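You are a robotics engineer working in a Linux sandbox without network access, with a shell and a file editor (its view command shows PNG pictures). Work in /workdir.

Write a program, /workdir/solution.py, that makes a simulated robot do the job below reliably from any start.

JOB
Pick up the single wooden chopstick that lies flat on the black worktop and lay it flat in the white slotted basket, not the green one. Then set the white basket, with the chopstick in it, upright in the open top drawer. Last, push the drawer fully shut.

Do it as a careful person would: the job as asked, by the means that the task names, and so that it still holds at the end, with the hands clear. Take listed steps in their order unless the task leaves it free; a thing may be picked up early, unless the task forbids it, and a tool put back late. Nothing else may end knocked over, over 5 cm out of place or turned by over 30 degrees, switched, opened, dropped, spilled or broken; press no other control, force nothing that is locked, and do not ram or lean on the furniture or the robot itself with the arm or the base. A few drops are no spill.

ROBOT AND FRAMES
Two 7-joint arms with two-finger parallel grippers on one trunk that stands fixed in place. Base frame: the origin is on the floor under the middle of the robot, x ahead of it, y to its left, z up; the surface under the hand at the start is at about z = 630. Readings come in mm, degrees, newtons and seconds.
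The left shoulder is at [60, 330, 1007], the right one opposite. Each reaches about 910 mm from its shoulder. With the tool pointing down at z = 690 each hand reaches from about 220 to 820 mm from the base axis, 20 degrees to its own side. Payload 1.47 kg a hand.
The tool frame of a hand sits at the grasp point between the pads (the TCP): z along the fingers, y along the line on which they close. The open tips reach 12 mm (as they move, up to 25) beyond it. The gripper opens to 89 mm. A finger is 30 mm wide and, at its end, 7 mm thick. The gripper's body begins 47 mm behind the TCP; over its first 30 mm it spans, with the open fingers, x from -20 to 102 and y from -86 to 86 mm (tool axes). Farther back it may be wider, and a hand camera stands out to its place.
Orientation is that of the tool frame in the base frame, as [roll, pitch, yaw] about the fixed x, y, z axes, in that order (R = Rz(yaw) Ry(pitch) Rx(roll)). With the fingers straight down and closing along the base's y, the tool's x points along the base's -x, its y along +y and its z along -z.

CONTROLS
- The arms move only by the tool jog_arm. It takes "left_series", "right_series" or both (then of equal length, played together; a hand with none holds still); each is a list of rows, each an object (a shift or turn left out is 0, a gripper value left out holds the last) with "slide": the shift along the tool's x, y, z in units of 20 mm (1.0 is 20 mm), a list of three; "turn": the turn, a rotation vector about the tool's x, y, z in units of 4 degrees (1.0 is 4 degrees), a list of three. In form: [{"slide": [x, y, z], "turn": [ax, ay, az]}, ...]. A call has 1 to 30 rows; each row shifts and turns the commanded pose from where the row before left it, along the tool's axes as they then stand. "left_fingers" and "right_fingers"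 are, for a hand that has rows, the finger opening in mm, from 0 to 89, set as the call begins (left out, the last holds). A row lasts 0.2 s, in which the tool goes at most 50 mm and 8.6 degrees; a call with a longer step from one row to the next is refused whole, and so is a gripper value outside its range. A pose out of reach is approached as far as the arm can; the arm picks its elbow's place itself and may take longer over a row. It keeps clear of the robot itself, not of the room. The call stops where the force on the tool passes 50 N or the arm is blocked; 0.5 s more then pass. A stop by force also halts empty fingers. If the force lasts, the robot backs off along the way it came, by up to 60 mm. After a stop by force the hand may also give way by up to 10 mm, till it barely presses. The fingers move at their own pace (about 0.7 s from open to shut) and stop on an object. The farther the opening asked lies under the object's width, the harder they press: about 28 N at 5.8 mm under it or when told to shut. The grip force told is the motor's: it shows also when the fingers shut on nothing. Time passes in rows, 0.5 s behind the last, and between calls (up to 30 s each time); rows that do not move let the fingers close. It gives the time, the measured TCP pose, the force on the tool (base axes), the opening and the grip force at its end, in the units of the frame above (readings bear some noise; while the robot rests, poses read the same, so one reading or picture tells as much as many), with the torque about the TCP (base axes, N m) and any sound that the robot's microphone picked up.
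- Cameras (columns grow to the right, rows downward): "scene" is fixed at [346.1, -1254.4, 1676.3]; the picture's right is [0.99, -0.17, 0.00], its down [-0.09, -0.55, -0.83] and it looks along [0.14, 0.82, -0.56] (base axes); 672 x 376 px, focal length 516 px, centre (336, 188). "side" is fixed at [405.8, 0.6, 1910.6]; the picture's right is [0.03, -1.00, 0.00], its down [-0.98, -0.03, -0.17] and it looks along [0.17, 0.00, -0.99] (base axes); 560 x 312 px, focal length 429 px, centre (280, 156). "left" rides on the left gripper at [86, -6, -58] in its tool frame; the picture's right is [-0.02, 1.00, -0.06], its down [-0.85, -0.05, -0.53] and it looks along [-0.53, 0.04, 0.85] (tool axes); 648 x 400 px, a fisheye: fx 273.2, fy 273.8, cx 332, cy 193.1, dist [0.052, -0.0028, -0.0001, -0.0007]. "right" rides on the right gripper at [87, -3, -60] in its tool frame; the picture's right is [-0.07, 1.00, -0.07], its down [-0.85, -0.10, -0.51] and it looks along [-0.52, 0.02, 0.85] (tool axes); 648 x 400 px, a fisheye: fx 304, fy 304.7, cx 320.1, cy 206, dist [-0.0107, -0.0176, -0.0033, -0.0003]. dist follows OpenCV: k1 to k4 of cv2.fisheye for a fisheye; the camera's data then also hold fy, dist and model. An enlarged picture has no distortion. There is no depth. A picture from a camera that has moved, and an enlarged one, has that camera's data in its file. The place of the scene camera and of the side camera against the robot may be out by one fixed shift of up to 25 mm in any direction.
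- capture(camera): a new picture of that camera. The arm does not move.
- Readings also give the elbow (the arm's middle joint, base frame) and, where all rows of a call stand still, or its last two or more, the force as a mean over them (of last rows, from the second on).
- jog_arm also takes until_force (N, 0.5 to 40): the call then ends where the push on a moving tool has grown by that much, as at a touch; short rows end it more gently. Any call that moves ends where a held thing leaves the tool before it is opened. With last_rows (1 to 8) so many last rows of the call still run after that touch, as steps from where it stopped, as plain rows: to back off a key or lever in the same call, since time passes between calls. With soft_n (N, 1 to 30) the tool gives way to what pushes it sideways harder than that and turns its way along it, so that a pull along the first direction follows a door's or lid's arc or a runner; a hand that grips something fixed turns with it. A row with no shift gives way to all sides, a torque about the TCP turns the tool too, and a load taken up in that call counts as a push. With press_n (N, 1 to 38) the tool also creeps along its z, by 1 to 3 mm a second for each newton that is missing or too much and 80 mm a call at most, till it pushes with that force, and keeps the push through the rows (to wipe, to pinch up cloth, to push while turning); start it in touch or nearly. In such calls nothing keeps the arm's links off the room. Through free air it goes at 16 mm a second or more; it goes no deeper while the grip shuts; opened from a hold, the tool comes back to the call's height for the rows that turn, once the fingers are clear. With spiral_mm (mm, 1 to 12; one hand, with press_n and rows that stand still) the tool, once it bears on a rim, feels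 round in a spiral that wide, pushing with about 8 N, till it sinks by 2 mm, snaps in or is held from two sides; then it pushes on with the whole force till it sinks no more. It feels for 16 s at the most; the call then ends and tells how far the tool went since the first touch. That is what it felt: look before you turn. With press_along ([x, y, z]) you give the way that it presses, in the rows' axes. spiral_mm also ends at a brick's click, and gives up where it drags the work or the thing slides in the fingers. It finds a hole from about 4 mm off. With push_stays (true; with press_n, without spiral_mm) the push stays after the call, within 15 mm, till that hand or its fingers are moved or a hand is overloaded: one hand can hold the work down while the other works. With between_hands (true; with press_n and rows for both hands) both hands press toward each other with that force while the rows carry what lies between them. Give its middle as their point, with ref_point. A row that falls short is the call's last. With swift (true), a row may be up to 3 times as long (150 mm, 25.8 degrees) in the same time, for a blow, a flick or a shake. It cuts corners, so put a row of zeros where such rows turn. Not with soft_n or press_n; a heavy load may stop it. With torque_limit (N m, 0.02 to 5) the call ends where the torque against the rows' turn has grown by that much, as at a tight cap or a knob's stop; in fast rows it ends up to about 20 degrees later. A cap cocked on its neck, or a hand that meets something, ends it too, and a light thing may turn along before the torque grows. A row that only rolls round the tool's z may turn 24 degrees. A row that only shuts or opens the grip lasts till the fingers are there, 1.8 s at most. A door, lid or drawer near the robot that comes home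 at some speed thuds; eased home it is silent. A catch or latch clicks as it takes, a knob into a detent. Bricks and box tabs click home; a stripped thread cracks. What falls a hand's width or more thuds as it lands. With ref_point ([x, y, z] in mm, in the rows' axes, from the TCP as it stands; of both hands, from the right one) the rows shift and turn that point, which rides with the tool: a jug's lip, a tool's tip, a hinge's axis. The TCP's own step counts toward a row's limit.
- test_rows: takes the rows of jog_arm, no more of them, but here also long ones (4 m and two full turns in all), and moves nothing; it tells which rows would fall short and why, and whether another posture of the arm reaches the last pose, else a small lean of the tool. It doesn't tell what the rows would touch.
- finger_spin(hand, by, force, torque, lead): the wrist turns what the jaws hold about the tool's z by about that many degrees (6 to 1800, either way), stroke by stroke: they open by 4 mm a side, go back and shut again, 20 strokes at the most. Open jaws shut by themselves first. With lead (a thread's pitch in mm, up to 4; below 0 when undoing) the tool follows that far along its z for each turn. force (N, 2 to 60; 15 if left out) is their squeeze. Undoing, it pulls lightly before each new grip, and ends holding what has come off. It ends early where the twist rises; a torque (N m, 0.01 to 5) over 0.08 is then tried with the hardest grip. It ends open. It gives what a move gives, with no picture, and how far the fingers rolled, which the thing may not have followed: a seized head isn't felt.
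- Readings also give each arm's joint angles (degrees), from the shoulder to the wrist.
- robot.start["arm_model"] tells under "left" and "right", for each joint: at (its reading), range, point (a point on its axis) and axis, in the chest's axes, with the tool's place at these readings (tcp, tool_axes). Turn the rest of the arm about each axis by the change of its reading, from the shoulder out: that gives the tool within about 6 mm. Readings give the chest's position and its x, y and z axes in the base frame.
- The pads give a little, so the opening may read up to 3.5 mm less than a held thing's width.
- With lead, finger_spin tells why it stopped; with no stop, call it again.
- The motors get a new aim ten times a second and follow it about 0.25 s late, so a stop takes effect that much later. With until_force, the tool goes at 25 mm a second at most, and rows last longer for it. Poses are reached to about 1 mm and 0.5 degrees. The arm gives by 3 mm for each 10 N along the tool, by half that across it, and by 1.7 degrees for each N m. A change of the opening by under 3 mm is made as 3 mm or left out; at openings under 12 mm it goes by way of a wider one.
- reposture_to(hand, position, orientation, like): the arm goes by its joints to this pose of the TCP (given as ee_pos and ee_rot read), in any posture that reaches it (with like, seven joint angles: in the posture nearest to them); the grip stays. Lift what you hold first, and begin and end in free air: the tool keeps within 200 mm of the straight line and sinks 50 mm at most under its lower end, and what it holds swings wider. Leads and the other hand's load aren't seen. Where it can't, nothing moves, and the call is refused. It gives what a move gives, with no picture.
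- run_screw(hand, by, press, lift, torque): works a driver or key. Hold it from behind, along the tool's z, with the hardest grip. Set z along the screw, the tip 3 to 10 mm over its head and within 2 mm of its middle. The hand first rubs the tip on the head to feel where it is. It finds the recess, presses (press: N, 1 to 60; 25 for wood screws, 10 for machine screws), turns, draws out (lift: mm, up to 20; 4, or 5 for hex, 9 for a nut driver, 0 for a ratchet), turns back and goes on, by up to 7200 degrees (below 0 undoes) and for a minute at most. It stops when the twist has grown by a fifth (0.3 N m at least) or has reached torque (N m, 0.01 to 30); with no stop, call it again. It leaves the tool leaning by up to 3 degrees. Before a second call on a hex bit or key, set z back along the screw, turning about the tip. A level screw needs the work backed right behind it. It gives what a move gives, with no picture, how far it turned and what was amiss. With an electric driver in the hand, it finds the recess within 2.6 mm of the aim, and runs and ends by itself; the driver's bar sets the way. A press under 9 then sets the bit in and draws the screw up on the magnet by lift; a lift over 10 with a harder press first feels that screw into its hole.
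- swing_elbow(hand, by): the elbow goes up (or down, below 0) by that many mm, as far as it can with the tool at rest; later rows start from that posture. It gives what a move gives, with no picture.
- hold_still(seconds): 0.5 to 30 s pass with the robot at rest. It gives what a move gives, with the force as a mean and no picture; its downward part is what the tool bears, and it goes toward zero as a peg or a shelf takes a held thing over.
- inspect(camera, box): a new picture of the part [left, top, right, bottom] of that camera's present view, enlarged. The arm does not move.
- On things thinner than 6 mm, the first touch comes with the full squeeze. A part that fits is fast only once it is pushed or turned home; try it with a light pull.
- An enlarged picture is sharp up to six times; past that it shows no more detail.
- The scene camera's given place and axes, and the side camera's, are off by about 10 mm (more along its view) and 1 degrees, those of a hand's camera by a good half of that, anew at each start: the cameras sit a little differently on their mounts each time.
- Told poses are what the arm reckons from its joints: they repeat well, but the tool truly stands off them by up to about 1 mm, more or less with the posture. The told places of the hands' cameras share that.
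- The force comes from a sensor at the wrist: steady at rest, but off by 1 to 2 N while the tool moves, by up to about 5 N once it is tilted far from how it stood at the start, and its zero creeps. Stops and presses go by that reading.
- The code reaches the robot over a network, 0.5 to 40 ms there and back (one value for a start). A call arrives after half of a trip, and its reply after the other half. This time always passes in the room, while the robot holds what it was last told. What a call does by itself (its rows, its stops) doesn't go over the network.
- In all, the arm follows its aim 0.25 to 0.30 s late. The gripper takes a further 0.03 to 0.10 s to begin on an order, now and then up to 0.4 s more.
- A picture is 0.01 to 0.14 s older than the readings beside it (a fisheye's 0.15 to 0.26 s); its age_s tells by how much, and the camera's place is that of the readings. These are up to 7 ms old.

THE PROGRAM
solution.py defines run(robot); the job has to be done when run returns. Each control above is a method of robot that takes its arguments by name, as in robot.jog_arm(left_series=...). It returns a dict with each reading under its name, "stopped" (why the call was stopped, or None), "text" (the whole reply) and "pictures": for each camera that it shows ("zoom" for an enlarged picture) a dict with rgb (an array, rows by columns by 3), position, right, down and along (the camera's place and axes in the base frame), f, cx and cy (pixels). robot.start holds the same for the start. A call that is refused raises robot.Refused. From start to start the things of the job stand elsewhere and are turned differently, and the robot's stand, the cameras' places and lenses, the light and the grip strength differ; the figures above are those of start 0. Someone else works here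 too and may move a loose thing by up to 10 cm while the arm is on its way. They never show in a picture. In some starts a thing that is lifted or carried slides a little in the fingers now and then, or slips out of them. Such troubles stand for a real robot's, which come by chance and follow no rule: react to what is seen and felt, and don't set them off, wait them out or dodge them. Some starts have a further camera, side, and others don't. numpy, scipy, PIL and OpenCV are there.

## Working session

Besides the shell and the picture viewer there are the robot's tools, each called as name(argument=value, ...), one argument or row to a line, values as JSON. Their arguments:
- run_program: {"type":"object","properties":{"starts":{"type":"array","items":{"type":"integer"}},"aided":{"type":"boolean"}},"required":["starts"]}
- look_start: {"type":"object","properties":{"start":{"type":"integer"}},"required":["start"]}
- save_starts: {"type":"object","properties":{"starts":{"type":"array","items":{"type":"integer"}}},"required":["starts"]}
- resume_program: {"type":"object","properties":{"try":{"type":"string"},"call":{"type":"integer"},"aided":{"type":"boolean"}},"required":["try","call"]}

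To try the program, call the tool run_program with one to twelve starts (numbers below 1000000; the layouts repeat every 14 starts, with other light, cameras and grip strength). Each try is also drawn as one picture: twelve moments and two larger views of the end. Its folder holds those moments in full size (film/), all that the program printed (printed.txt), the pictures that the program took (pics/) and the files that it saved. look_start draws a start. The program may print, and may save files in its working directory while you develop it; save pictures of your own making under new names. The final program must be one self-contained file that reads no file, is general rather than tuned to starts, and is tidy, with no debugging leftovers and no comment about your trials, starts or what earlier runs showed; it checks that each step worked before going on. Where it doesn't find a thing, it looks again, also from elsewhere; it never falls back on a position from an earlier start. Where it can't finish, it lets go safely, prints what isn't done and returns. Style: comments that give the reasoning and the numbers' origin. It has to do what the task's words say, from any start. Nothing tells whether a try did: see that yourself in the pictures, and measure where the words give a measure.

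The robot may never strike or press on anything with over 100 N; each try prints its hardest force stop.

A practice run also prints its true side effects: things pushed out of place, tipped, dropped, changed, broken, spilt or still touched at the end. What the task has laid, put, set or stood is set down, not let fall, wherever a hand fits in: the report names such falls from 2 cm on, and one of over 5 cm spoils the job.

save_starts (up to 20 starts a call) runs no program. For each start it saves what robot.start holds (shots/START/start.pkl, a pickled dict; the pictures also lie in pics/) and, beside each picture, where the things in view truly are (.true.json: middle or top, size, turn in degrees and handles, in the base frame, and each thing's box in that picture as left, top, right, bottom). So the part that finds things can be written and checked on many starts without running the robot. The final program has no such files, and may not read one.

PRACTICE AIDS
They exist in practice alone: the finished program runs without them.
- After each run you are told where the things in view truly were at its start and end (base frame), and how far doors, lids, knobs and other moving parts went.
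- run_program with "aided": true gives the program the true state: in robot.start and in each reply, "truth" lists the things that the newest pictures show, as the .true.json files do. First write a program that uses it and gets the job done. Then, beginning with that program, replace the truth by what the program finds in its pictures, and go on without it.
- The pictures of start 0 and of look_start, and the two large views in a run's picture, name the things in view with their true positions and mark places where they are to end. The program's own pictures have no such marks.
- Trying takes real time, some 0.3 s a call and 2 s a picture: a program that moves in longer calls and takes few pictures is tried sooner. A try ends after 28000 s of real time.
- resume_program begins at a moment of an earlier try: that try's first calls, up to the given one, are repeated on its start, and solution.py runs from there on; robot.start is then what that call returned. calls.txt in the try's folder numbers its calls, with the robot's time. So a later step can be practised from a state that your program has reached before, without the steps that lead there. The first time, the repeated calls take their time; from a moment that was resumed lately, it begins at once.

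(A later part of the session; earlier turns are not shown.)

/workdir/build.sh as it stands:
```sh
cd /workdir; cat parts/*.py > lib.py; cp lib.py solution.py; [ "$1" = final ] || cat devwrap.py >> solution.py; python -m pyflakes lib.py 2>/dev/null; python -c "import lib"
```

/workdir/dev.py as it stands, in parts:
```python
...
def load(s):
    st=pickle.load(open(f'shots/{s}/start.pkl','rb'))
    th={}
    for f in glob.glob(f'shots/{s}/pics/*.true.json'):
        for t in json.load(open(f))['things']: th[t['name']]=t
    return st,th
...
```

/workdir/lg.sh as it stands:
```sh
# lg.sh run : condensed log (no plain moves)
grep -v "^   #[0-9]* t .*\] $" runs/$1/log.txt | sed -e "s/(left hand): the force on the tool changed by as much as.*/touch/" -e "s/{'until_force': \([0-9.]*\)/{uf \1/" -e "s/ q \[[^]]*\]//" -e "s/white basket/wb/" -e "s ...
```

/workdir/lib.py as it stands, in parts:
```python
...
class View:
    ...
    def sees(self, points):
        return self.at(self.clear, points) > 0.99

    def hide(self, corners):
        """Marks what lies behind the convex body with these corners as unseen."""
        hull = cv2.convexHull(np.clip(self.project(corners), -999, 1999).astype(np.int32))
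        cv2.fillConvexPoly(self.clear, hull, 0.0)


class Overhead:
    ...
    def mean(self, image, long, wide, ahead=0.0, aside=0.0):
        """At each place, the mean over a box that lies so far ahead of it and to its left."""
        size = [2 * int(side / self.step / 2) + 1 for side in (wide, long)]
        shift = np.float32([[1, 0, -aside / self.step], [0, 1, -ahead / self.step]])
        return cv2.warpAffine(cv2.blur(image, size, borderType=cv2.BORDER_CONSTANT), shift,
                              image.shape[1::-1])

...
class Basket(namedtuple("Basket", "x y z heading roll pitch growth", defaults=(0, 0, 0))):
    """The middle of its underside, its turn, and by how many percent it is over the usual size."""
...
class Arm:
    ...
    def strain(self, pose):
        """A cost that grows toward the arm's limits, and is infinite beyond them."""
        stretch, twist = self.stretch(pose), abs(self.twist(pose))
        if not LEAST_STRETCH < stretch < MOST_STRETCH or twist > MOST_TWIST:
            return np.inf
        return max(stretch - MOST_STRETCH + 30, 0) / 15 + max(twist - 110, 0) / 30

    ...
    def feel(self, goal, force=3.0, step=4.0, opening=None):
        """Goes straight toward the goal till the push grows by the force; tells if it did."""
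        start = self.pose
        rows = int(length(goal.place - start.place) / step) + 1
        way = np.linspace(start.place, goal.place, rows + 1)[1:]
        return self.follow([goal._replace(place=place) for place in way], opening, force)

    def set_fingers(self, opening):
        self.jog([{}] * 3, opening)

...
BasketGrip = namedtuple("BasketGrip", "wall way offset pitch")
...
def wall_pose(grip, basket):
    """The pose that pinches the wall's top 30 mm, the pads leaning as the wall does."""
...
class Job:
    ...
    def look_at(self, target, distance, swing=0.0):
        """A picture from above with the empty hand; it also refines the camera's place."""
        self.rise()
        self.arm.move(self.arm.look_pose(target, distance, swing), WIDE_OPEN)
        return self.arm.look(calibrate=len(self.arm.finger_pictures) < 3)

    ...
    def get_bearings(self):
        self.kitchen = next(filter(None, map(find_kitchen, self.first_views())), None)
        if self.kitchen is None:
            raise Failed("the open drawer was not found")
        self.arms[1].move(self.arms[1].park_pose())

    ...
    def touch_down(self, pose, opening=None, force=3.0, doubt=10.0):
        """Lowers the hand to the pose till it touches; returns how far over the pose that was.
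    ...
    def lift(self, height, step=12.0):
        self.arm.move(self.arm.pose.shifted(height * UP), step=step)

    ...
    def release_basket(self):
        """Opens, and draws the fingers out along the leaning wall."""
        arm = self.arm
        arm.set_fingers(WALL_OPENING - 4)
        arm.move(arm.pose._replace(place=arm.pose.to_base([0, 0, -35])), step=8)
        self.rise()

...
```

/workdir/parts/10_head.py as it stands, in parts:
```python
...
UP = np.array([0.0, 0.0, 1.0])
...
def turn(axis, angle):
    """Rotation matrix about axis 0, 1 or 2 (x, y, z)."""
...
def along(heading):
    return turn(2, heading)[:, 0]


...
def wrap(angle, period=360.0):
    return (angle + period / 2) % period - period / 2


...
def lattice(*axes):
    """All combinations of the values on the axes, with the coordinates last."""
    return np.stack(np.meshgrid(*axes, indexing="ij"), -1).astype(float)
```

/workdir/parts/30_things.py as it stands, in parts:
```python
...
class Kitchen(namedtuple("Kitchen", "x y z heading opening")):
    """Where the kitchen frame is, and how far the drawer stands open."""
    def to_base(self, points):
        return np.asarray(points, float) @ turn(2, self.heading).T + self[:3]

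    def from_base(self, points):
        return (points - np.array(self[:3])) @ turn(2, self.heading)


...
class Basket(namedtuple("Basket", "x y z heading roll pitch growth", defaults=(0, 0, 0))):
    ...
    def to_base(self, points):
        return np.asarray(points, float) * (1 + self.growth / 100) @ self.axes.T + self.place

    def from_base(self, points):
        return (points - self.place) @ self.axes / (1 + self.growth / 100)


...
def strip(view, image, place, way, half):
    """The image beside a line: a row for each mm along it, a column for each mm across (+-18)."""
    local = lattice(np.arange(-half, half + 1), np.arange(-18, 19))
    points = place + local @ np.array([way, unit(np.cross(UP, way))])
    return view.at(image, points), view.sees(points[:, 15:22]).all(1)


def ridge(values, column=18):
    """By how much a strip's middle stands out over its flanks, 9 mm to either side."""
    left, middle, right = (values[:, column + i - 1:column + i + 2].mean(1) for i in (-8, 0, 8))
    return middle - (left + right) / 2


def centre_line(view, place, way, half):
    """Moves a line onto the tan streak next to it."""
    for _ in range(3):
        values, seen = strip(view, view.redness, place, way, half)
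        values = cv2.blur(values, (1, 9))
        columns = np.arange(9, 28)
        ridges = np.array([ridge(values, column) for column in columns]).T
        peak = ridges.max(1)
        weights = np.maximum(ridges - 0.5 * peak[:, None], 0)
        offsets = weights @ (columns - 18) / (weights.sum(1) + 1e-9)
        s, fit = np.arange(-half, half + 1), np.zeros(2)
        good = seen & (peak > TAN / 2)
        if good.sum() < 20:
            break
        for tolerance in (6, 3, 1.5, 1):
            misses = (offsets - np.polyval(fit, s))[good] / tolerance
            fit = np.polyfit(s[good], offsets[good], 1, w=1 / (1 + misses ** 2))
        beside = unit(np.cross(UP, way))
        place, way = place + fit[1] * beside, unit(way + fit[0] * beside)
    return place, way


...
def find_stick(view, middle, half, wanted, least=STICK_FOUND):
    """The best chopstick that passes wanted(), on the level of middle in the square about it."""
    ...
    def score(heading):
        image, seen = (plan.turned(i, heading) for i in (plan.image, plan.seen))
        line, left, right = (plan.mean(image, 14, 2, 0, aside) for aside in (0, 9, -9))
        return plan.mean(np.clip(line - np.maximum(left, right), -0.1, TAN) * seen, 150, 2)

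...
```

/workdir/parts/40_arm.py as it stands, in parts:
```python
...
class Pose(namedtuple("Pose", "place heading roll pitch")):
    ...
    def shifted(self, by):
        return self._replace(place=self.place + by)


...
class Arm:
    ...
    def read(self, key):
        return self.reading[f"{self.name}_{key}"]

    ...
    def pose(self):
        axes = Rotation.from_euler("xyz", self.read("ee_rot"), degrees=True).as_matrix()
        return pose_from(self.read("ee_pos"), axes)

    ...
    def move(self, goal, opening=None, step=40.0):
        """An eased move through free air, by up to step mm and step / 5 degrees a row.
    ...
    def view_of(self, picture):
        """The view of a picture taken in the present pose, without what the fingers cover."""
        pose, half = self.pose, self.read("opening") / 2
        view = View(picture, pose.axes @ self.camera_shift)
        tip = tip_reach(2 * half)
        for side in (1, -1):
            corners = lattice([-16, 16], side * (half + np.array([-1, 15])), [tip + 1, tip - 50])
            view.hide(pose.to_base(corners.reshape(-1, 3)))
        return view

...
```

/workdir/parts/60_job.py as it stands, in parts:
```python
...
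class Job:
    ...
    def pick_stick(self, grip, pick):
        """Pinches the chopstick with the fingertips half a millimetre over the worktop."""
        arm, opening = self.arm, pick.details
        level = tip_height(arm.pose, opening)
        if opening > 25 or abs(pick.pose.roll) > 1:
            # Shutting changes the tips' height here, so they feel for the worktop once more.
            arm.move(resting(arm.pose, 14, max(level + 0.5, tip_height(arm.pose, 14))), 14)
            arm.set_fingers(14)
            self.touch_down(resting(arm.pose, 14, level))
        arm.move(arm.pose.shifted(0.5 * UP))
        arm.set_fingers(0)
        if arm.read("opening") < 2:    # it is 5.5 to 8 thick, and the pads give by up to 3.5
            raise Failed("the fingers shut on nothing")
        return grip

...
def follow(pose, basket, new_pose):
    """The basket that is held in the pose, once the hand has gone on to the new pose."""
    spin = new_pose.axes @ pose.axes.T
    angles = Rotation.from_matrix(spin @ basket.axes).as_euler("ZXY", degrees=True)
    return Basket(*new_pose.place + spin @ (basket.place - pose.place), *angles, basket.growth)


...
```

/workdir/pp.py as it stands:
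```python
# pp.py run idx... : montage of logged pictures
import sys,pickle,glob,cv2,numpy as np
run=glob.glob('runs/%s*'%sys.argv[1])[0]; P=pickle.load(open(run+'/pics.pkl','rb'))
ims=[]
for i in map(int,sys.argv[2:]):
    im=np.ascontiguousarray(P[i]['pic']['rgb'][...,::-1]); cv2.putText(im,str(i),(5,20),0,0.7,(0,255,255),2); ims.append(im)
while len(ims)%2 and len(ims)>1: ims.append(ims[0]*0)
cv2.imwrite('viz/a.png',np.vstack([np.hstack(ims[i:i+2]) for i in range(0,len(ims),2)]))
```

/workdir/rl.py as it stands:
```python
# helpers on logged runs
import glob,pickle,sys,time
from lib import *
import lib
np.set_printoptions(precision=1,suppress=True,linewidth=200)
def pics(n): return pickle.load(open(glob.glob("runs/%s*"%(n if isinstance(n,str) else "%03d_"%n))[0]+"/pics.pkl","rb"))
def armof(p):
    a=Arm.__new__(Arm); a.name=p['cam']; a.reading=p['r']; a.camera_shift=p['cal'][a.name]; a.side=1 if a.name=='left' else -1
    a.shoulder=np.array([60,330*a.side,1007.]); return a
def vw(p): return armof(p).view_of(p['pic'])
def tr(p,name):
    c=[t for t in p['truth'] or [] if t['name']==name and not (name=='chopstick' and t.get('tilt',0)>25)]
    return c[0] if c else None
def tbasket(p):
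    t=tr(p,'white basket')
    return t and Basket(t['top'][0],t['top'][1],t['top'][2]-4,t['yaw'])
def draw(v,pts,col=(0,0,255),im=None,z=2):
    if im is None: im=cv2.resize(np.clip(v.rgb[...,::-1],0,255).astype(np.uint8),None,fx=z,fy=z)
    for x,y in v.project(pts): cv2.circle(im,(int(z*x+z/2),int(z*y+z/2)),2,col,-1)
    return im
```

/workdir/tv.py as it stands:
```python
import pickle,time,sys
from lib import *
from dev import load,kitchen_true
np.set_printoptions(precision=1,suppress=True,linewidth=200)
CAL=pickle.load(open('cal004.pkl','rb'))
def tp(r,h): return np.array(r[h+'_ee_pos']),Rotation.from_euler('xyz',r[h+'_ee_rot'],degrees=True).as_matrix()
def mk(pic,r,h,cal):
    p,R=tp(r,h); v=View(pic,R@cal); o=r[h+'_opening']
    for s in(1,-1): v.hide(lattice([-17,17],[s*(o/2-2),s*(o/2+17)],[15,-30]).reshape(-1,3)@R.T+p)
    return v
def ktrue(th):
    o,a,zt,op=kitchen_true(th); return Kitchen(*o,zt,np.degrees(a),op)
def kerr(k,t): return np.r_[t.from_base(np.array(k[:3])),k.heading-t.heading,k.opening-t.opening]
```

View /workdir/viz/a.png

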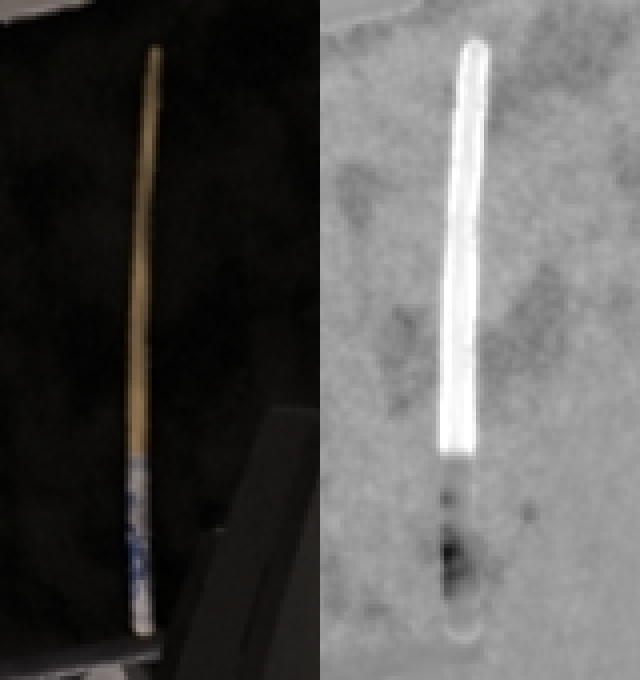

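```bash
cd /workdir; python - <<'E'
p='parts/30_things.py'; s=open(p).read()
s=s.replace('''a column for each mm across (+-18)."""
    local = lattice(np.arange(-half, half + 1), np.arange(-18, 19))''','''a column for each mm across (+-22)."""
    local = lattice(np.arange(-half, half + 1), np.arange(-22, 23))''')
s=s.replace("view.sees(points[:, 15:22])","view.sees(points[:, 19:26])")
s=s.replace('''def ridge(values, column=18):
    """By how much a strip's middle stands out over its flanks, 9 mm to either side."""''','''def ridge(values, column=22):
    """By how much a strip's middle stands out over its flanks, which lie beyond its blur."""''')
s=s.replace("for i in (-8, 0, 8))","for i in (-12, 0, 12))").replace("columns = np.arange(9, 28)","columns = np.arange(13, 32)").replace("for aside in (0, 9, -9))","for aside in (0, 12, -12))")
open(p,'w').write(s)
p='parts/40_arm.py'; s=open(p).read()
s=s.replace('''            corners = lattice([-16, 16], side * (half + np.array([-1, 15])), [tip + 1, tip - 50])
            view.hide(pose.to_base(corners.reshape(-1, 3)))
''','''            view.hide(pose.to_base([[x, side * (half + y), tip + z] for x in (-16, 16)
                                    for y, z in ((-1, 1), (9, 1), (-1, -45), (14, -45))]))
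''')
open(p,'w').write(s)
p='parts/60_job.py'; s=open(p).read()
s=s.replace("        arm.move(arm.pose.shifted(0.5 * UP))\n","        arm.follow([arm.pose.shifted(-1.2 * UP)])\n")
open(p,'w').write(s)
E
sh build.sh; ls runs/; ls runs/004_start0; cat t3.py | head -30
```

```text
002_start0
003_start4
004_start0
004_start1
004_start10
004_start11
004_start12
004_start2
004_start3
004_start5
004_start6
004_start7
004_start8
004_start9
005_start0
006_start0
007_start4
008_start4
009_start4
010_start0
010_start1
010_start2
010_start3
011_start4
calls.txt
film.png
my_Lcal.png
my_R1.png
my_R1z.png
my_R2.png
my_R3.png
my_Rcal.png
my_chop0.png
my_chop1.png
my_slot0.png
my_slot1.png
my_survey.png
printed.txt
probe.pkl
solution.py
from tv import *
import glob
for d in sorted(glob.glob('runs/004_*'),key=lambda d:int(d.split('start')[1])):
    s=int(d.split('start')[1]); st,th=load(s); T=ktrue(th); S=pickle.load(open(d+'/probe.pkl','rb')); c=th['chopstick']
    for k in ('survey','chop0','chop1','slot0','slot1'):
        v=mk(S[k]['pic'],S[k]['r'],'left',CAL[s,'left'])
        t=time.time(); F=find_sticks(v,T.to_base([150,500,0]),450); t=time.time()-t
        print(s,k,round(t,1),'vis%.1f'%v.sees(np.array(c['centre'])+np.arange(-120,121,10)[:,None]*along(c['yaw'])).mean(),end=' ')
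        for f in F[:3]:
            e=(f.place-c['centre'])@turn(2,c['yaw'])
            print('q%.2f'%f.quality,np.r_[e[:2],wrap(f.heading-c['yaw'])] if length(e)<100 else T.from_base(f.place)[:2].round(),end=' | ')
        print('g',[round(float(greenness(v,b)),2) for b in find_baskets(v,T.to_base([150,450,0]),450)])
```

run_program(
  starts=[1,5,6,7,8,9],
  aided=true,
)

```text
start 1: the program ran to its end; ended at 39 s after 17 calls; force stops 0; side effects: none; picture: runs/012_start1/film.png
truly, at the start (base frame, mm): chopstick middle [803.0, 350.0, 845.0], turned 89.0 degrees; white basket top [731.0, 93.0, 845.0], turned -171.0 degrees; slotted basket middle [732.0, 89.0, 865.0], turned -171.0 degrees; top drawer inside top [586.0, -288.0, 621.0], turned -92.0 degrees; top drawer middle [575.0, -288.0, 655.0], slid to 280.0 (shut 0.0, open 420.0)
truly, at the end (base frame, mm): chopstick middle [813.0, 351.0, 845.0], turned 99.0 degrees; white basket top [731.0, 93.0, 845.0], turned -171.0 degrees; slotted basket middle [732.0, 89.0, 865.0], turned -171.0 degrees; top drawer inside top [586.0, -288.0, 621.0], turned -92.0 degrees; top drawer middle [575.0, -288.0, 655.0], slid to 280.0 (shut 0.0, open 420.0); kitchen scale tare button middle [888.0, 429.0, 860.0], slid to -0.0 (shut 0.0, open 2.0); kitchen scale middle [990.0, 431.0, 850.0], turned -122.0 degrees; slotted basket middle [999.0, 146.0, 865.0], turned -89.0 degrees; sponge middle [965.0, 692.0, 858.0]; cereal bowl middle [1245.0, 340.0, 875.0], turned -142.0 degrees
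truly, parts that move: top drawer slides from 0 (shut) to 420 (open) mm: 280 at the start, 280 to 280 on the way, 280 at the end; kitchen scale tare button slides from 0 (shut) to 2 (open) mm: -0 at the start, -0 to -0 on the way, -0 at the end
stick_into_basket the fingers shut on nothing

start 5: the program ran to its end; ended at 24 s after 8 calls; force stops 0; side effects: none; picture: runs/012_start5/film.png
truly, at the start (base frame, mm): chopstick middle [547.0, 713.0, 849.0], turned -27.0 degrees; white basket top [518.0, 544.0, 849.0], turned -64.0 degrees; slotted basket middle [521.0, 545.0, 869.0], turned -64.0 degrees; top drawer inside top [625.0, 219.0, 625.0], turned -45.0 degrees; top drawer middle [618.0, 211.0, 659.0], slid to 304.4 (shut 0.0, open 420.0)
truly, at the end (base frame, mm): chopstick middle [547.0, 713.0, 849.0], turned -27.0 degrees; white basket top [518.0, 544.0, 849.0], turned -64.0 degrees; slotted basket middle [521.0, 545.0, 869.0], turned -64.0 degrees; top drawer inside top [625.0, 219.0, 625.0], turned -45.0 degrees; top drawer middle [618.0, 211.0, 659.0], slid to 304.4 (shut 0.0, open 420.0); slotted basket middle [608.0, 834.0, 869.0], turned -42.0 degrees; cutlery holder middle [832.0, 633.0, 908.0], turned -45.0 degrees; chopstick middle [840.0, 600.0, 928.0], turned -45.0 degrees; chopstick middle [848.0, 611.0, 931.0], turned -44.0 degrees; chopstick middle [854.0, 612.0, 929.0], turned -45.0 degrees; chopstick middle [860.0, 622.0, 933.0], turned -45.0 degrees; chopstick middle [867.0, 631.0, 932.0], turned -45.0 degrees; chopstick middle [847.0, 605.0, 929.0], turned 137.0 degrees; chopstick middle [854.0, 618.0, 933.0], turned 135.0 degrees; chopstick middle [864.0, 625.0, 928.0], turned 135.0 degrees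; kitchen scale middle [469.0, 1097.0, 854.0], turned -94.0 degrees
truly, parts that move: top drawer slides from 0 (shut) to 420 (open) mm: 304.4 at the start, 304.4 to 304.4 on the way, 304.4 at the end; kitchen scale tare button slides from 0 (shut) to 2 (open) mm: -0 at the start, -0 to -0 on the way, -0 at the end
stick_into_basket the chopstick was no longer there

start 6: the program ran to its end; ended at 114 s after 57 calls; force stops 0; side effects: none; picture: runs/012_start6/film.png
truly, at the start (base frame, mm): chopstick middle [754.0, 427.0, 851.0], turned -82.0 degrees; white basket top [792.0, 22.0, 851.0], turned 176.0 degrees; slotted basket middle [791.0, 19.0, 871.0], turned 176.0 degrees; top drawer inside top [646.0, -249.0, 627.0], turned -88.0 degrees; top drawer middle [635.0, -249.0, 661.0], slid to 280.0 (shut 0.0, open 420.0)
truly, at the end (base frame, mm): chopstick middle [797.0, 23.0, 855.0], turned 175.0 degrees; white basket top [797.0, 23.0, 851.0], turned 175.0 degrees; slotted basket middle [796.0, 20.0, 871.0], turned 175.0 degrees; top drawer inside top [646.0, -249.0, 627.0], turned -88.0 degrees; top drawer middle [635.0, -249.0, 661.0], slid to 280.0 (shut 0.0, open 420.0); chopstick middle [1039.0, -116.0, 930.0], turned -88.0 degrees; chopstick middle [1051.0, -113.0, 933.0], turned -86.0 degrees; chopstick middle [1047.0, -117.0, 931.0], turned 94.0 degrees; cutlery holder middle [1055.0, -86.0, 910.0], turned -88.0 degrees; slotted basket middle [1027.0, 213.0, 871.0], turned -85.0 degrees; chopstick middle [1057.0, -117.0, 931.0], turned -88.0 degrees; chopstick middle [1060.0, -112.0, 934.0], turned 92.0 degrees; chopstick middle [1067.0, -114.0, 935.0], turned -88.0 degrees
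truly, parts that move: top drawer slides from 0 (shut) to 420 (open) mm: 280 at the start, 280 to 280 on the way, 280 at the end; kitchen scale tare button slides from 0 (shut) to 2 (open) mm: -0 at the start, -0 to -0 on the way, -0 at the end
basket_into_drawer the left arm was stopped: stopped in row 7 (left hand): the held thing left the tool; the commanded pose is now the measured one

start 7: the program ran to its end; ended at 23 s after 8 calls; force stops 0; side effects: none; picture: runs/012_start7/film.png
truly, at the start (base frame, mm): chopstick middle [749.0, 530.0, 860.0], turned 157.0 degrees; white basket top [791.0, 227.0, 860.0], turned -157.0 degrees; slotted basket middle [793.0, 224.0, 881.0], turned -157.0 degrees; top drawer inside top [660.0, -271.0, 637.0], turned -91.0 degrees; top drawer middle [650.0, -271.0, 670.0], slid to 254.6 (shut 0.0, open 420.0)
truly, at the end (base frame, mm): chopstick middle [749.0, 530.0, 860.0], turned 157.0 degrees; white basket top [791.0, 227.0, 860.0], turned -157.0 degrees; slotted basket middle [793.0, 224.0, 881.0], turned -157.0 degrees; top drawer inside top [660.0, -271.0, 637.0], turned -91.0 degrees; top drawer middle [650.0, -271.0, 670.0], slid to 254.6 (shut 0.0, open 420.0); kitchen scale tare button middle [958.0, 413.0, 876.0], slid to -0.0 (shut 0.0, open 2.0); sponge middle [977.0, 651.0, 873.0]; kitchen scale middle [1052.0, 451.0, 866.0], turned -100.0 degrees; crumpled bag middle [863.0, 871.0, 898.0], turned -120.0 degrees; spoon middle [991.0, 830.0, 865.0], turned -96.0 degrees
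truly, parts that move: top drawer slides from 0 (shut) to 420 (open) mm: 254.6 at the start, 254.6 to 254.6 on the way, 254.6 at the end; kitchen scale tare button slides from 0 (shut) to 2 (open) mm: -0 at the start, -0 to -0 on the way, -0 at the end
stick_into_basket the chopstick was no longer there

start 8: the program ran to its end; ended at 23 s after 8 calls; force stops 0; side effects: none; picture: runs/012_start8/film.png
truly, at the start (base frame, mm): chopstick middle [708.0, 196.0, 851.0], turned 164.0 degrees; white basket top [652.0, -79.0, 852.0], turned -85.0 degrees; slotted basket middle [656.0, -78.0, 872.0], turned -85.0 degrees; top drawer inside top [535.0, -276.0, 628.0], turned -95.0 degrees; top drawer middle [525.0, -275.0, 662.0], slid to 280.0 (shut 0.0, open 420.0)
truly, at the end (base frame, mm): chopstick middle [708.0, 196.0, 851.0], turned 164.0 degrees; white basket top [652.0, -79.0, 852.0], turned -85.0 degrees; slotted basket middle [656.0, -78.0, 872.0], turned -85.0 degrees; top drawer inside top [535.0, -276.0, 628.0], turned -95.0 degrees; top drawer middle [525.0, -275.0, 662.0], slid to 280.0 (shut 0.0, open 420.0); slotted basket middle [968.0, 138.0, 872.0], turned -92.0 degrees; kitchen scale tare button middle [867.0, 450.0, 867.0], slid to -0.0 (shut 0.0, open 2.0); kitchen scale middle [969.0, 447.0, 857.0], turned -124.0 degrees; cutlery holder middle [960.0, -162.0, 910.0], turned -95.0 degrees; chopstick middle [941.0, -190.0, 930.0], turned -94.0 degrees; chopstick middle [954.0, -188.0, 933.0], turned -93.0 degrees; chopstick middle [959.0, -193.0, 931.0], turned -95.0 degrees
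truly, parts that move: top drawer slides from 0 (shut) to 420 (open) mm: 280 at the start, 280 to 280 on the way, 280 at the end; kitchen scale tare button slides from 0 (shut) to 2 (open) mm: -0 at the start, -0 to -0 on the way, -0 at the end
stick_into_basket the chopstick was no longer there

start 9: the program ran to its end; ended at 182 s after 80 calls; force stops 0; side effects: none; picture: runs/012_start9/film.png
truly, at the start (base frame, mm): chopstick middle [360.0, 797.0, 846.0], turned -121.0 degrees; white basket top [531.0, 570.0, 847.0], turned -25.0 degrees; slotted basket middle [532.0, 573.0, 867.0], turned -25.0 degrees; top drawer inside top [653.0, 147.0, 623.0], turned -52.0 degrees; top drawer middle [644.0, 140.0, 657.0], slid to 304.0 (shut 0.0, open 420.0)
truly, at the end (base frame, mm): chopstick middle [822.0, 281.0, 630.0], turned 128.0 degrees; white basket top [793.0, 259.0, 627.0], turned -51.0 degrees; slotted basket middle [795.0, 261.0, 647.0], turned -51.0 degrees; top drawer middle [884.0, 327.0, 657.0], slid to -0.0 (shut 0.0, open 420.0)
truly, parts that move: top drawer slides from 0 (shut) to 420 (open) mm: 304 at the start, -0 to 304 on the way, -0 at the end; kitchen scale tare button slides from 0 (shut) to 2 (open) mm: -0 at the start, -0 to -0 on the way, -0 at the end; middle drawer slides from 0 (shut) to 420 (open) mm: 0 at the start, 0 to 0 on the way, 0 at the end
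done
```

```bash
cd /workdir; sed -i 's/weights @ (columns - 18)/weights @ (columns - 22)/' parts/30_things.py; sh build.sh; cat > t11.py <<'E'
from rl import *
import tv
def items(pat):
    if pat=='004':
        for d in sorted(glob.glob('runs/004_*')):
            s=int(d.split('start')[1]); st,th=tv.load(s); T=tv.ktrue(th); S=pickle.load(open(d+'/probe.pkl','rb'))
            for k in ('survey','chop0'): yield d[5:]+k,tv.mk(S[k]['pic'],S[k]['r'],'left',tv.CAL[s,'left']),th['chopstick'],T
        return
    for d in sorted(glob.glob('runs/%s*/pics.pkl'%pat)):
        for i,p in enumerate(pickle.load(open(d,'rb'))):
            c=tr(p,'chopstick')
            if p['r'][p['cam']+'_opening']<80: break
            if c: yield d[5:-9]+':%d'%i,vw(p),c,Kitchen(*p['kitchen'])._replace(z=c['centre'][2]-3.3)
for pat in sys.argv[1:]:
  for n,v,c,K in items(pat):
    f=find_stick(v,K.to_base([150,480,0]),480,lambda s:31<K.from_base(s.place)[0]<600,0.2)
    vis=v.sees(np.array(c['centre'])+np.arange(-120,121,10)[:,None]*along(c['yaw'])).mean()
    if f: e=(f.place-c['centre'])@turn(2,c['yaw']); e[2]=wrap(f.heading-c['yaw'])
    if not f or f.quality<0.8 or abs(e).max()>3.5: print(n,'vis%.1f'%vis,f and ('q%.2f'%f.quality,e))
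E
python t11.py 004 009 010 012; sh lg.sh 012_start6 | tail -22
```

```text
004_start0survey vis1.0 ('q0.37', array([-13.4, -13.8,   0.4]))
004_start1survey vis0.5 ('q0.56', array([-2.5,  6.4,  2. ]))
004_start10survey vis0.9 ('q0.89', array([ 5.5,  0. , -0.2]))
004_start11survey vis1.0 ('q0.60', array([ 5.7, 12.7, -0.7]))
004_start12survey vis1.0 ('q0.78', array([-0.4, -0.1, -1.2]))
004_start12chop0 vis1.0 ('q1.02', array([-1.3, -5.2,  0.6]))
004_start2survey vis0.0 None
004_start3survey vis1.0 ('q1.00', array([-4.4,  2.2,  0.3]))
004_start5survey vis1.0 ('q1.02', array([ 0.1, -5.8,  0.3]))
004_start6survey vis1.0 ('q0.79', array([ -2. , -12.6,   0.7]))
004_start7survey vis1.0 None
004_start7chop0 vis1.0 ('q0.99', array([-3.8, -2.6,  1.7]))
004_start9survey vis0.6 ('q0.56', array([  79.6,    0.1, -179.4]))
004_start9chop0 vis1.0 ('q1.03', array([-3.9,  0.7,  0.7]))
009_start4:0 vis1.0 ('q1.01', array([-5. , -0.1,  0.1]))
010_start0:1 vis0.9 ('q0.79', array([ 5. , -1.3, -1.2]))
010_start0:3 vis0.6 ('q0.64', array([-1.9,  0.9, -0.7]))
010_start0:4 vis0.6 ('q0.62', array([-1.6,  0.9, -1.4]))
010_start2:0 vis1.0 ('q1.00', array([-5.6,  1.4,  1.8]))
010_start3:1 vis0.6 ('q0.63', array([-2.3, -0.4,  0.5]))
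010_start3:2 vis0.6 ('q0.61', array([-2.3, -0.4,  0.9]))
012_start7:0 vis1.0 ('q0.76', array([5.2, 0.9, 2.8]))
012_start7:1 vis0.9 ('q0.77', array([-0.3, -0.2,  0.6]))
012_start8:0 vis1.0 ('q0.98', array([-4.7, -1.2, -0.1]))
012_start9:0 vis0.7 ('q0.75', array([ 3.5, -1.6,  2.8]))
   #30 PIC 4 (wb,[792.  22. 851.],176.0,) tilt 0
held_offset -> -1.00
see_basket -> B(790.9,22.1,847.9,175.9,,0.65) q 0.83
   #34 t 74.8 l 21 {uf 5.0} [786.5  22.2 880.5] F [0.1 0.4 0.7] o 6.3 {'stopped': 'row 18 touch
touch_down -> 0.27
lay_stick -> None
   #41 PIC 5 (wb,[792.  24. 851.],175.0,) tilt 0
camera_shift -> [ 5.   0.2 -9. ]
see_basket -> B(792.0,24.0,847.9,175.0,,0.69) q 0.89
find_stick -> Stick([793.7  20.1 854.9],175.3,0.39)
stick_is_in -> True
   #44 PIC 6 (wb,[792.  24. 851.],175.0,) tilt 0
find_kitchen -> Kitchen(662.4,-249.4,846.8,1.82,281.0)
measure_drawer -> view Kitchen(662.4,-249.4,847.0,1.82,280.9)
best_arm -> Choice(3.2,Pose([654.5  36.2 890.5],85.0,-11.0,0),BasketGrip(0,-1,0,0))
   #47 PIC 7 (wb,[792.  24. 851.],175.0,) tilt 0
see_basket -> B(791.3,21.9,847.3,174.7,,0.60) q 0.86
hover_over_basket -> (BasketGrip(0,-1,0,0),Pose([653.9  34.6 889.6],84.7,-11.0,0))
   #51 t 106.4 l 7  [654.5  34.5 919.8] F [0.2 0.1 0.2] o 0.00 {'stopped': 'row 7 (left hand): the held thing left the tool; the commanded p'}
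   #54 t 109.2 l 2 {uf 3.0} [653.9  34.1 919.4] F [ 0.1  0.  -0.2] o 0.00 {'stopped': 'row 2 touch
touch_down -> 29.8
move_basket FAILED the left arm was stopped: stopped in row 7 (left hand): the held thing left the tool; the commanded pose is now the measured one
```

```bash
cd /workdir; tail -13 runs/012_start6/log.txt | cut -c1-150; sed -n '/#34/,/#40/p' runs/012_start6/log.txt | cut -c1-130; python pp.py 012_start6 4 5 6 7; ls runs/012_start6/film
```

```text
hover_over_basket -> (BasketGrip(0,-1,0,0),Pose([653.9  34.6 889.6],84.7,-11.0,0))
   #48 t 99.3 l 5 {'left_fingers': 22.0} [654.4  35.  930.1] F [ 0.  -0.1 -0.1] o 22.4 q [ 18  33  13  81 -13  57 119] 
   #49 t 102.0 l 11 {'until_force': 3.0} [654.2  34.4 889.9] F [0.1 0.1 0.2] o 22.4 q [ 18  35  12  84 -15  52 121] 
   #50 t 104.3 l 3 {'left_fingers': 0.0} [654.1  35.8 889.8] F [ 0.1 -0.3 -0.1] o 2.80 q [ 18  35  12  85 -15  51 121] 
   #51 t 106.4 l 7  [654.5  34.5 919.8] F [0.2 0.1 0.2] o 0.00 q [ 18  33  12  83 -14  55 120] {'stopped': 'row 7 (left hand): the held thing left the
   #52 t 107.3 l 2  [654.5  34.5 919.8] F [ 0.3  0.2 -0.1] o 0.00 q [ 18  33  12  82 -14  55 120] 
   #53 t 108.2 l 2  [653.4  34.7 919.7] F [-0.1  0.1  0.8] o 0.00 q [ 18  33  12  83 -14  55 120] 
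   #54 t 109.2 l 2 {'until_force': 3.0} [653.9  34.1 919.4] F [ 0.1  0.  -0.2] o 0.00 q [ 18  33  12  82 -13  55 120] {'stopped': 'row 2 (left hand): 
touch_down -> 29.8
   #55 t 110.5 l 3 {'left_fingers': 18.0} [653.9  34.1 919.4] F [ 0.2  0.2 -0.1] o 17.8 q [ 18  33  12  82 -13  55 120] 
   #56 t 112.8 l 8  [647.4  34.9 954.2] F [ 0.3  0.  -0.3] o 17.8 q [ 18  31  13  81 -12  60 119] 
   #57 t 114.3 l 5  [ 647.    35.  1004.2] F [ 0.1  0.  -0.4] o 17.8 q [ 19  30  13  74 -11  68 118] 
move_basket FAILED the left arm was stopped: stopped in row 7 (left hand): the held thing left the tool; the commanded pose is now the measured one
   #34 t 74.8 l 21 {'until_force': 5.0} [786.5  22.2 880.5] F [0.1 0.4 0.7] o 6.3 q [ 16  55  15  59 -31  43  37] {'stopped': 'row
touch_down -> 0.27
   #35 t 75.7 l 2  [786.6  22.2 880.5] F [0.  0.2 0.1] o 6.3 q [ 16  55  15  59 -31  43  37] 
   #36 t 77.0 l 3 {'left_fingers': 16.0} [786.4  22.9 880.8] F [ 0.2  0.3 -0.1] o 16.1 q [ 16  55  15  59 -31  43  37] 
   #37 t 79.8 l 11  [786.1  23.2 950.8] F [ 0.3  0.1 -0.3] o 16.1 q [ 17  52  16  53 -29  52  33] 
lay_stick -> None
   #38 t 81.5 l 6  [ 786.4   22.9 1007.2] F [ 0.2  0.1 -0.2] o 16.1 q [ 19  53  17  43 -27  61  30] 
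   #39 t 83.2 l 5 {'left_fingers': 89.0} [ 749.4   39.7 1022.5] F [ 0.1  0.  -0.2] o 88.5 q [  5  37  26  71 -22  46  11] 
   #41 PIC 5 (white basket,[792.  24. 851.],175.0,) tilt 0
camera_shift -> [ 5.   0.2 -9. ]
see_basket -> Basket(792.0,24.0,847.9,175.0,0.00,0.00,0.69) q 0.89
find_stick -> Stick([793.7  20.1 854.9],175.3,0.39)
stick_is_in -> True
   #42 t 88.6 l 15 {'left_fingers': 89.0} [ 489.6 -162.9 1071.8] F [ 0.2  0.2 -0.2] o 88.5 q [ 12  16  42  95 -17  43  11] 
   #44 PIC 6 (white basket,[792.  24. 851.],175.0,) tilt 0
find_kitchen -> Kitchen(662.4,-249.4,846.8,1.82,281.0)
measure_drawer -> view Kitchen(662.4,-249.4,847.0,1.82,280.9)
best_arm -> Choice(3.2,Pose([654.5  36.2 890.5],85.0,-11.0,0),BasketGrip(0,-1,0,0))
   #45 t 96.2 l 28 {'left_fingers': 89.0} [655.   35.1 960.2] F [ 0.2  0.2 -0.2] o 88.5 q [ 18  32  14  78 -13  62 119] 
   #47 PIC 7 (white basket,[792.  24. 851.],175.0,) tilt 0
see_basket -> Basket(791.3,21.9,847.3,174.7,0.00,0.00,0.60) q 0.86
hover_over_basket -> (BasketGrip(0,-1,0,0),Pose([653.9  34.6 889.6],84.7,-11.0,0))
   #48 t 99.3 l 5 {'left_fingers': 22.0} [654.4  35.  930.1] F [ 0.  -0.1 -0.1] o 22.4 q [ 18  33  13  81 -13  57 119] 
   #49 t 102.0 l 11 {'until_force': 3.0} [654.2  34.4 889.9] F [0.1 0.1 0.2] o 22.4 q [ 18  35  12  84 -15  52 121] 
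   #50 t 104.3 l 3 {'left_fingers': 0.0} [654.1  35.8 889.8] F [ 0.1 -0.3 -0.1] o 2.80 q [ 18  35  12  85 -15  51 121] 
   #51 t 106.4 l 7  [654.5  34.5 919.8] F [0.2 0.1 0.2] o 0.00 q [ 18  33  12  83 -14  55 120] {'stopped': 'row 7 (left hand): the
   #52 t 107.3 l 2  [654.5  34.5 919.8] F [ 0.3  0.2 -0.1] o 0.00 q [ 18  33  12  82 -14  55 120] 
   #53 t 108.2 l 2  [653.4  34.7 919.7] F [-0.1  0.1  0.8] o 0.00 q [ 18  33  12  83 -14  55 120] 
   #54 t 109.2 l 2 {'until_force': 3.0} [653.9  34.1 919.4] F [ 0.1  0.  -0.2] o 0.00 q [ 18  33  12  82 -13  55 120] {'stopped': 
touch_down -> 29.8
   #55 t 110.5 l 3 {'left_fingers': 18.0} [653.9  34.1 919.4] F [ 0.2  0.2 -0.1] o 17.8 q [ 18  33  12  82 -13  55 120] 
   #56 t 112.8 l 8  [647.4  34.9 954.2] F [ 0.3  0.  -0.3] o 17.8 q [ 18  31  13  81 -12  60 119] 
   #57 t 114.3 l 5  [ 647.    35.  1004.2] F [ 0.1  0.  -0.4] o 17.8 q [ 19  30  13  74 -11  68 118] 
move_basket FAILED the left arm was stopped: stopped in row 7 (left hand): the held thing left the tool; the commanded pose is now
00_0s.png
01_16s.png
02_24s.png
03_39s.png
04_45s.png
05_62s.png
06_67s.png
07_81s.png
08_89s.png
09_102s.png
10_108s.png
11_114s.png
```

View /workdir/viz/a.png

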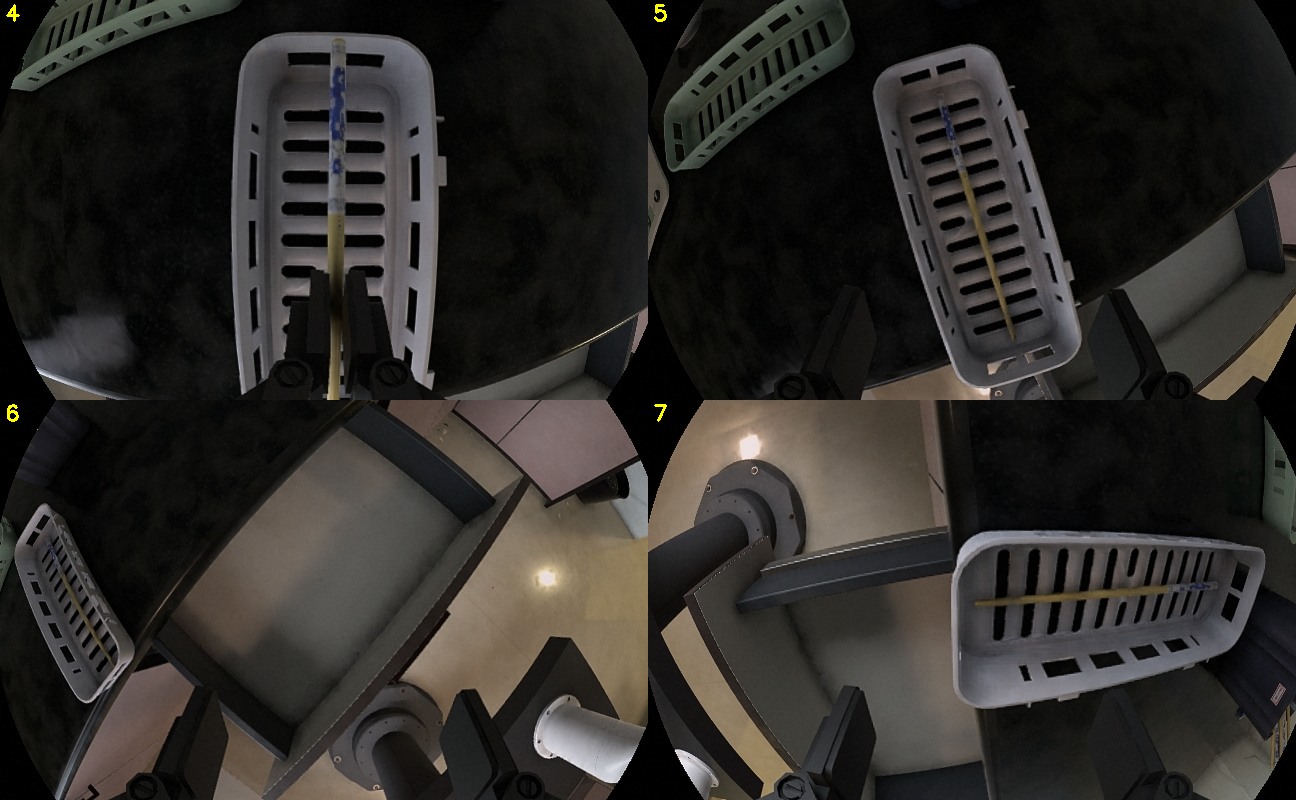

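```bash
cd /workdir; cat > exp2.py <<'E'

def run(robot):
    L=open('log.txt','w')
    job=Job(robot); job.get_bearings(); arm=job.arm
    def truth():
        r=robot.capture(camera='scene')
        w=[t for t in r['truth'] if t['name']=='white basket']; b=[t for t in r['truth'] if t['name']=='slotted basket' and t['centre'][1]<550]
        return (w[0] if w else None),(b[0] if b else None)
    job.look_at(np.array([678,387,840.]),300); B=Basket(678,387,840,-74)
    for g in [(0,1,0,0),(0,-1,0,0),(180,1,0,0),(180,-1,0,0),(0,1,0,-20),(180,-1,0,-20),(180,1,0,-20),(0,-1,0,-20),(270,1,38,0),(270,1,-38,0),(270,1,38,-30),(90,-1,20,-30),(90,-1,-20,-20)]:
        w,b=truth()
        if w: B=Basket(*w['top'][:2],840,wrap(w['yaw']+74,180)-74)
        pose=wall_pose(BasketGrip(*g),B)
        if arm.strain(pose)==np.inf: print(g,'no reach',file=L); continue
        try:
            arm.move(pose.shifted(70*UP),22); arm.move(pose.shifted(40*UP),22); hit=arm.feel(pose); arm.set_fingers(0); o=arm.read('opening')
            job.lift(30,8); b1=truth()[1]; m=arm.read('moment'); f=arm.read('force')
            arm.move(arm.pose.shifted([0,40,0]),step=20); arm.move(pose.shifted(30*UP),step=20); robot.hold_still(seconds=10); b2=truth()[1]
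            print(g,hit,o,arm.read('opening'),f,m,[(b['centre'],b.get('tilt'),b.get('foot_top_z')) for b in(b1,b2) if b],file=L,flush=True)
            job.touch_down(pose,doubt=5)
        except Failed as e: print(g,e,file=L,flush=True)
        job.release_basket()
E
cat lib.py exp2.py > solution.py
```

```text
(no output)
```

run_program(
  starts=[4],
  aided=true,
)

```text
start 4: the program ran to its end; ended at 290 s after 147 calls; force stops 0; side effects: none; picture: runs/013_start4/film.png
truly, at the start (base frame, mm): chopstick middle [417.0, 789.0, 843.0], turned -82.0 degrees; white basket top [678.0, 387.0, 844.0], turned -74.0 degrees; slotted basket middle [681.0, 388.0, 864.0], turned -74.0 degrees; top drawer inside top [695.0, 145.0, 620.0], turned -51.0 degrees; top drawer middle [687.0, 138.0, 654.0], slid to 294.7 (shut 0.0, open 420.0)
truly, at the end (base frame, mm): chopstick middle [417.0, 789.0, 843.0], turned -82.0 degrees; white basket top [677.0, 386.0, 844.0], turned -75.0 degrees; slotted basket middle [680.0, 387.0, 864.0], turned -75.0 degrees; top drawer inside top [695.0, 145.0, 620.0], turned -51.0 degrees; top drawer middle [687.0, 138.0, 654.0], slid to 294.7 (shut 0.0, open 420.0); chopstick middle [940.0, 497.0, 923.0], turned -51.0 degrees; chopstick middle [947.0, 501.0, 923.0], turned 131.0 degrees; chopstick middle [948.0, 507.0, 926.0], turned -49.0 degrees; chopstick middle [954.0, 507.0, 924.0], turned -51.0 degrees; cutlery holder middle [935.0, 530.0, 903.0], turned -51.0 degrees; chopstick middle [955.0, 513.0, 927.0], turned 129.0 degrees; chopstick middle [961.0, 510.0, 924.0], turned -51.0 degrees; chopstick middle [961.0, 516.0, 928.0], turned -51.0 degrees; chopstick middle [965.0, 519.0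, 922.0], turned 129.0 degrees; chopstick middle [969.0, 524.0, 926.0], turned -51.0 degrees; slotted basket middle [732.0, 752.0, 864.0], turned -48.0 degrees
truly, parts that move: top drawer slides from 0 (shut) to 420 (open) mm: 294.7 at the start, 294.7 to 294.7 on the way, 294.7 at the end
```

```bash
cd /workdir; cat runs/013_start4/log.txt
```

```text
(0, 1, 0, 0) False 2.7 2.7 [0.1, 0.4, -0.5] [-0.13, 0.0, 0.01] [([681.0, 387.0, 899.0], 2, [870.0, 928.0]), ([681.0, 388.0, 899.0], 2, [871.0, 927.0])]
(0, -1, 0, 0) no reach
(180, 1, 0, 0) no reach
(180, -1, 0, 0) False 2.7 2.7 [0.1, 0.0, -0.5] [0.07, 0.03, 0.0] [([679.0, 389.0, 898.0], 2, [870.0, 926.0]), ([680.0, 388.0, 899.0], 2, [870.0, 928.0])]
(0, 1, 0, -20) False 2.7 2.7 [0.0, 0.2, -0.8] [-0.08, -0.03, 0.0] [([680.0, 388.0, 899.0], 2, [871.0, 927.0]), ([679.0, 388.0, 899.0], 2, [871.0, 926.0])]
(180, -1, 0, -20) False 2.7 2.7 [-0.1, 0.1, -0.7] [0.07, 0.0, 0.0] [([679.0, 390.0, 900.0], 2, [871.0, 929.0]), ([679.0, 390.0, 898.0], 2, [870.0, 927.0])]
(180, 1, 0, -20) no reach
(0, -1, 0, -20) no reach
(270, 1, 38, 0) False 2.7 2.7 [0.1, 0.0, -0.9] [-0.02, 0.04, 0.01] [([680.0, 388.0, 897.0], 3, [870.0, 924.0]), ([679.0, 388.0, 897.0], 3, [870.0, 924.0])]
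(270, 1, -38, 0) False 2.7 2.7 [0.1, 0.1, -0.7] [0.0, 0.04, 0.0] [([680.0, 389.0, 897.0], 3, [870.0, 924.0]), ([680.0, 388.0, 897.0], 3, [870.0, 925.0])]
(270, 1, 38, -30) False 2.7 2.7 [0.1, 0.0, -0.7] [-0.03, 0.02, -0.01] [([680.0, 388.0, 898.0], 3, [871.0, 924.0]), ([680.0, 387.0, 898.0], 3, [870.0, 926.0])]
(90, -1, 20, -30) False 2.7 2.7 [0.2, -0.2, -0.6] [0.02, 0.0, -0.02] [([678.0, 387.0, 897.0], 3, [870.0, 923.0]), ([679.0, 387.0, 896.0], 3, [870.0, 923.0])]
(90, -1, -20, -20) no reach
```

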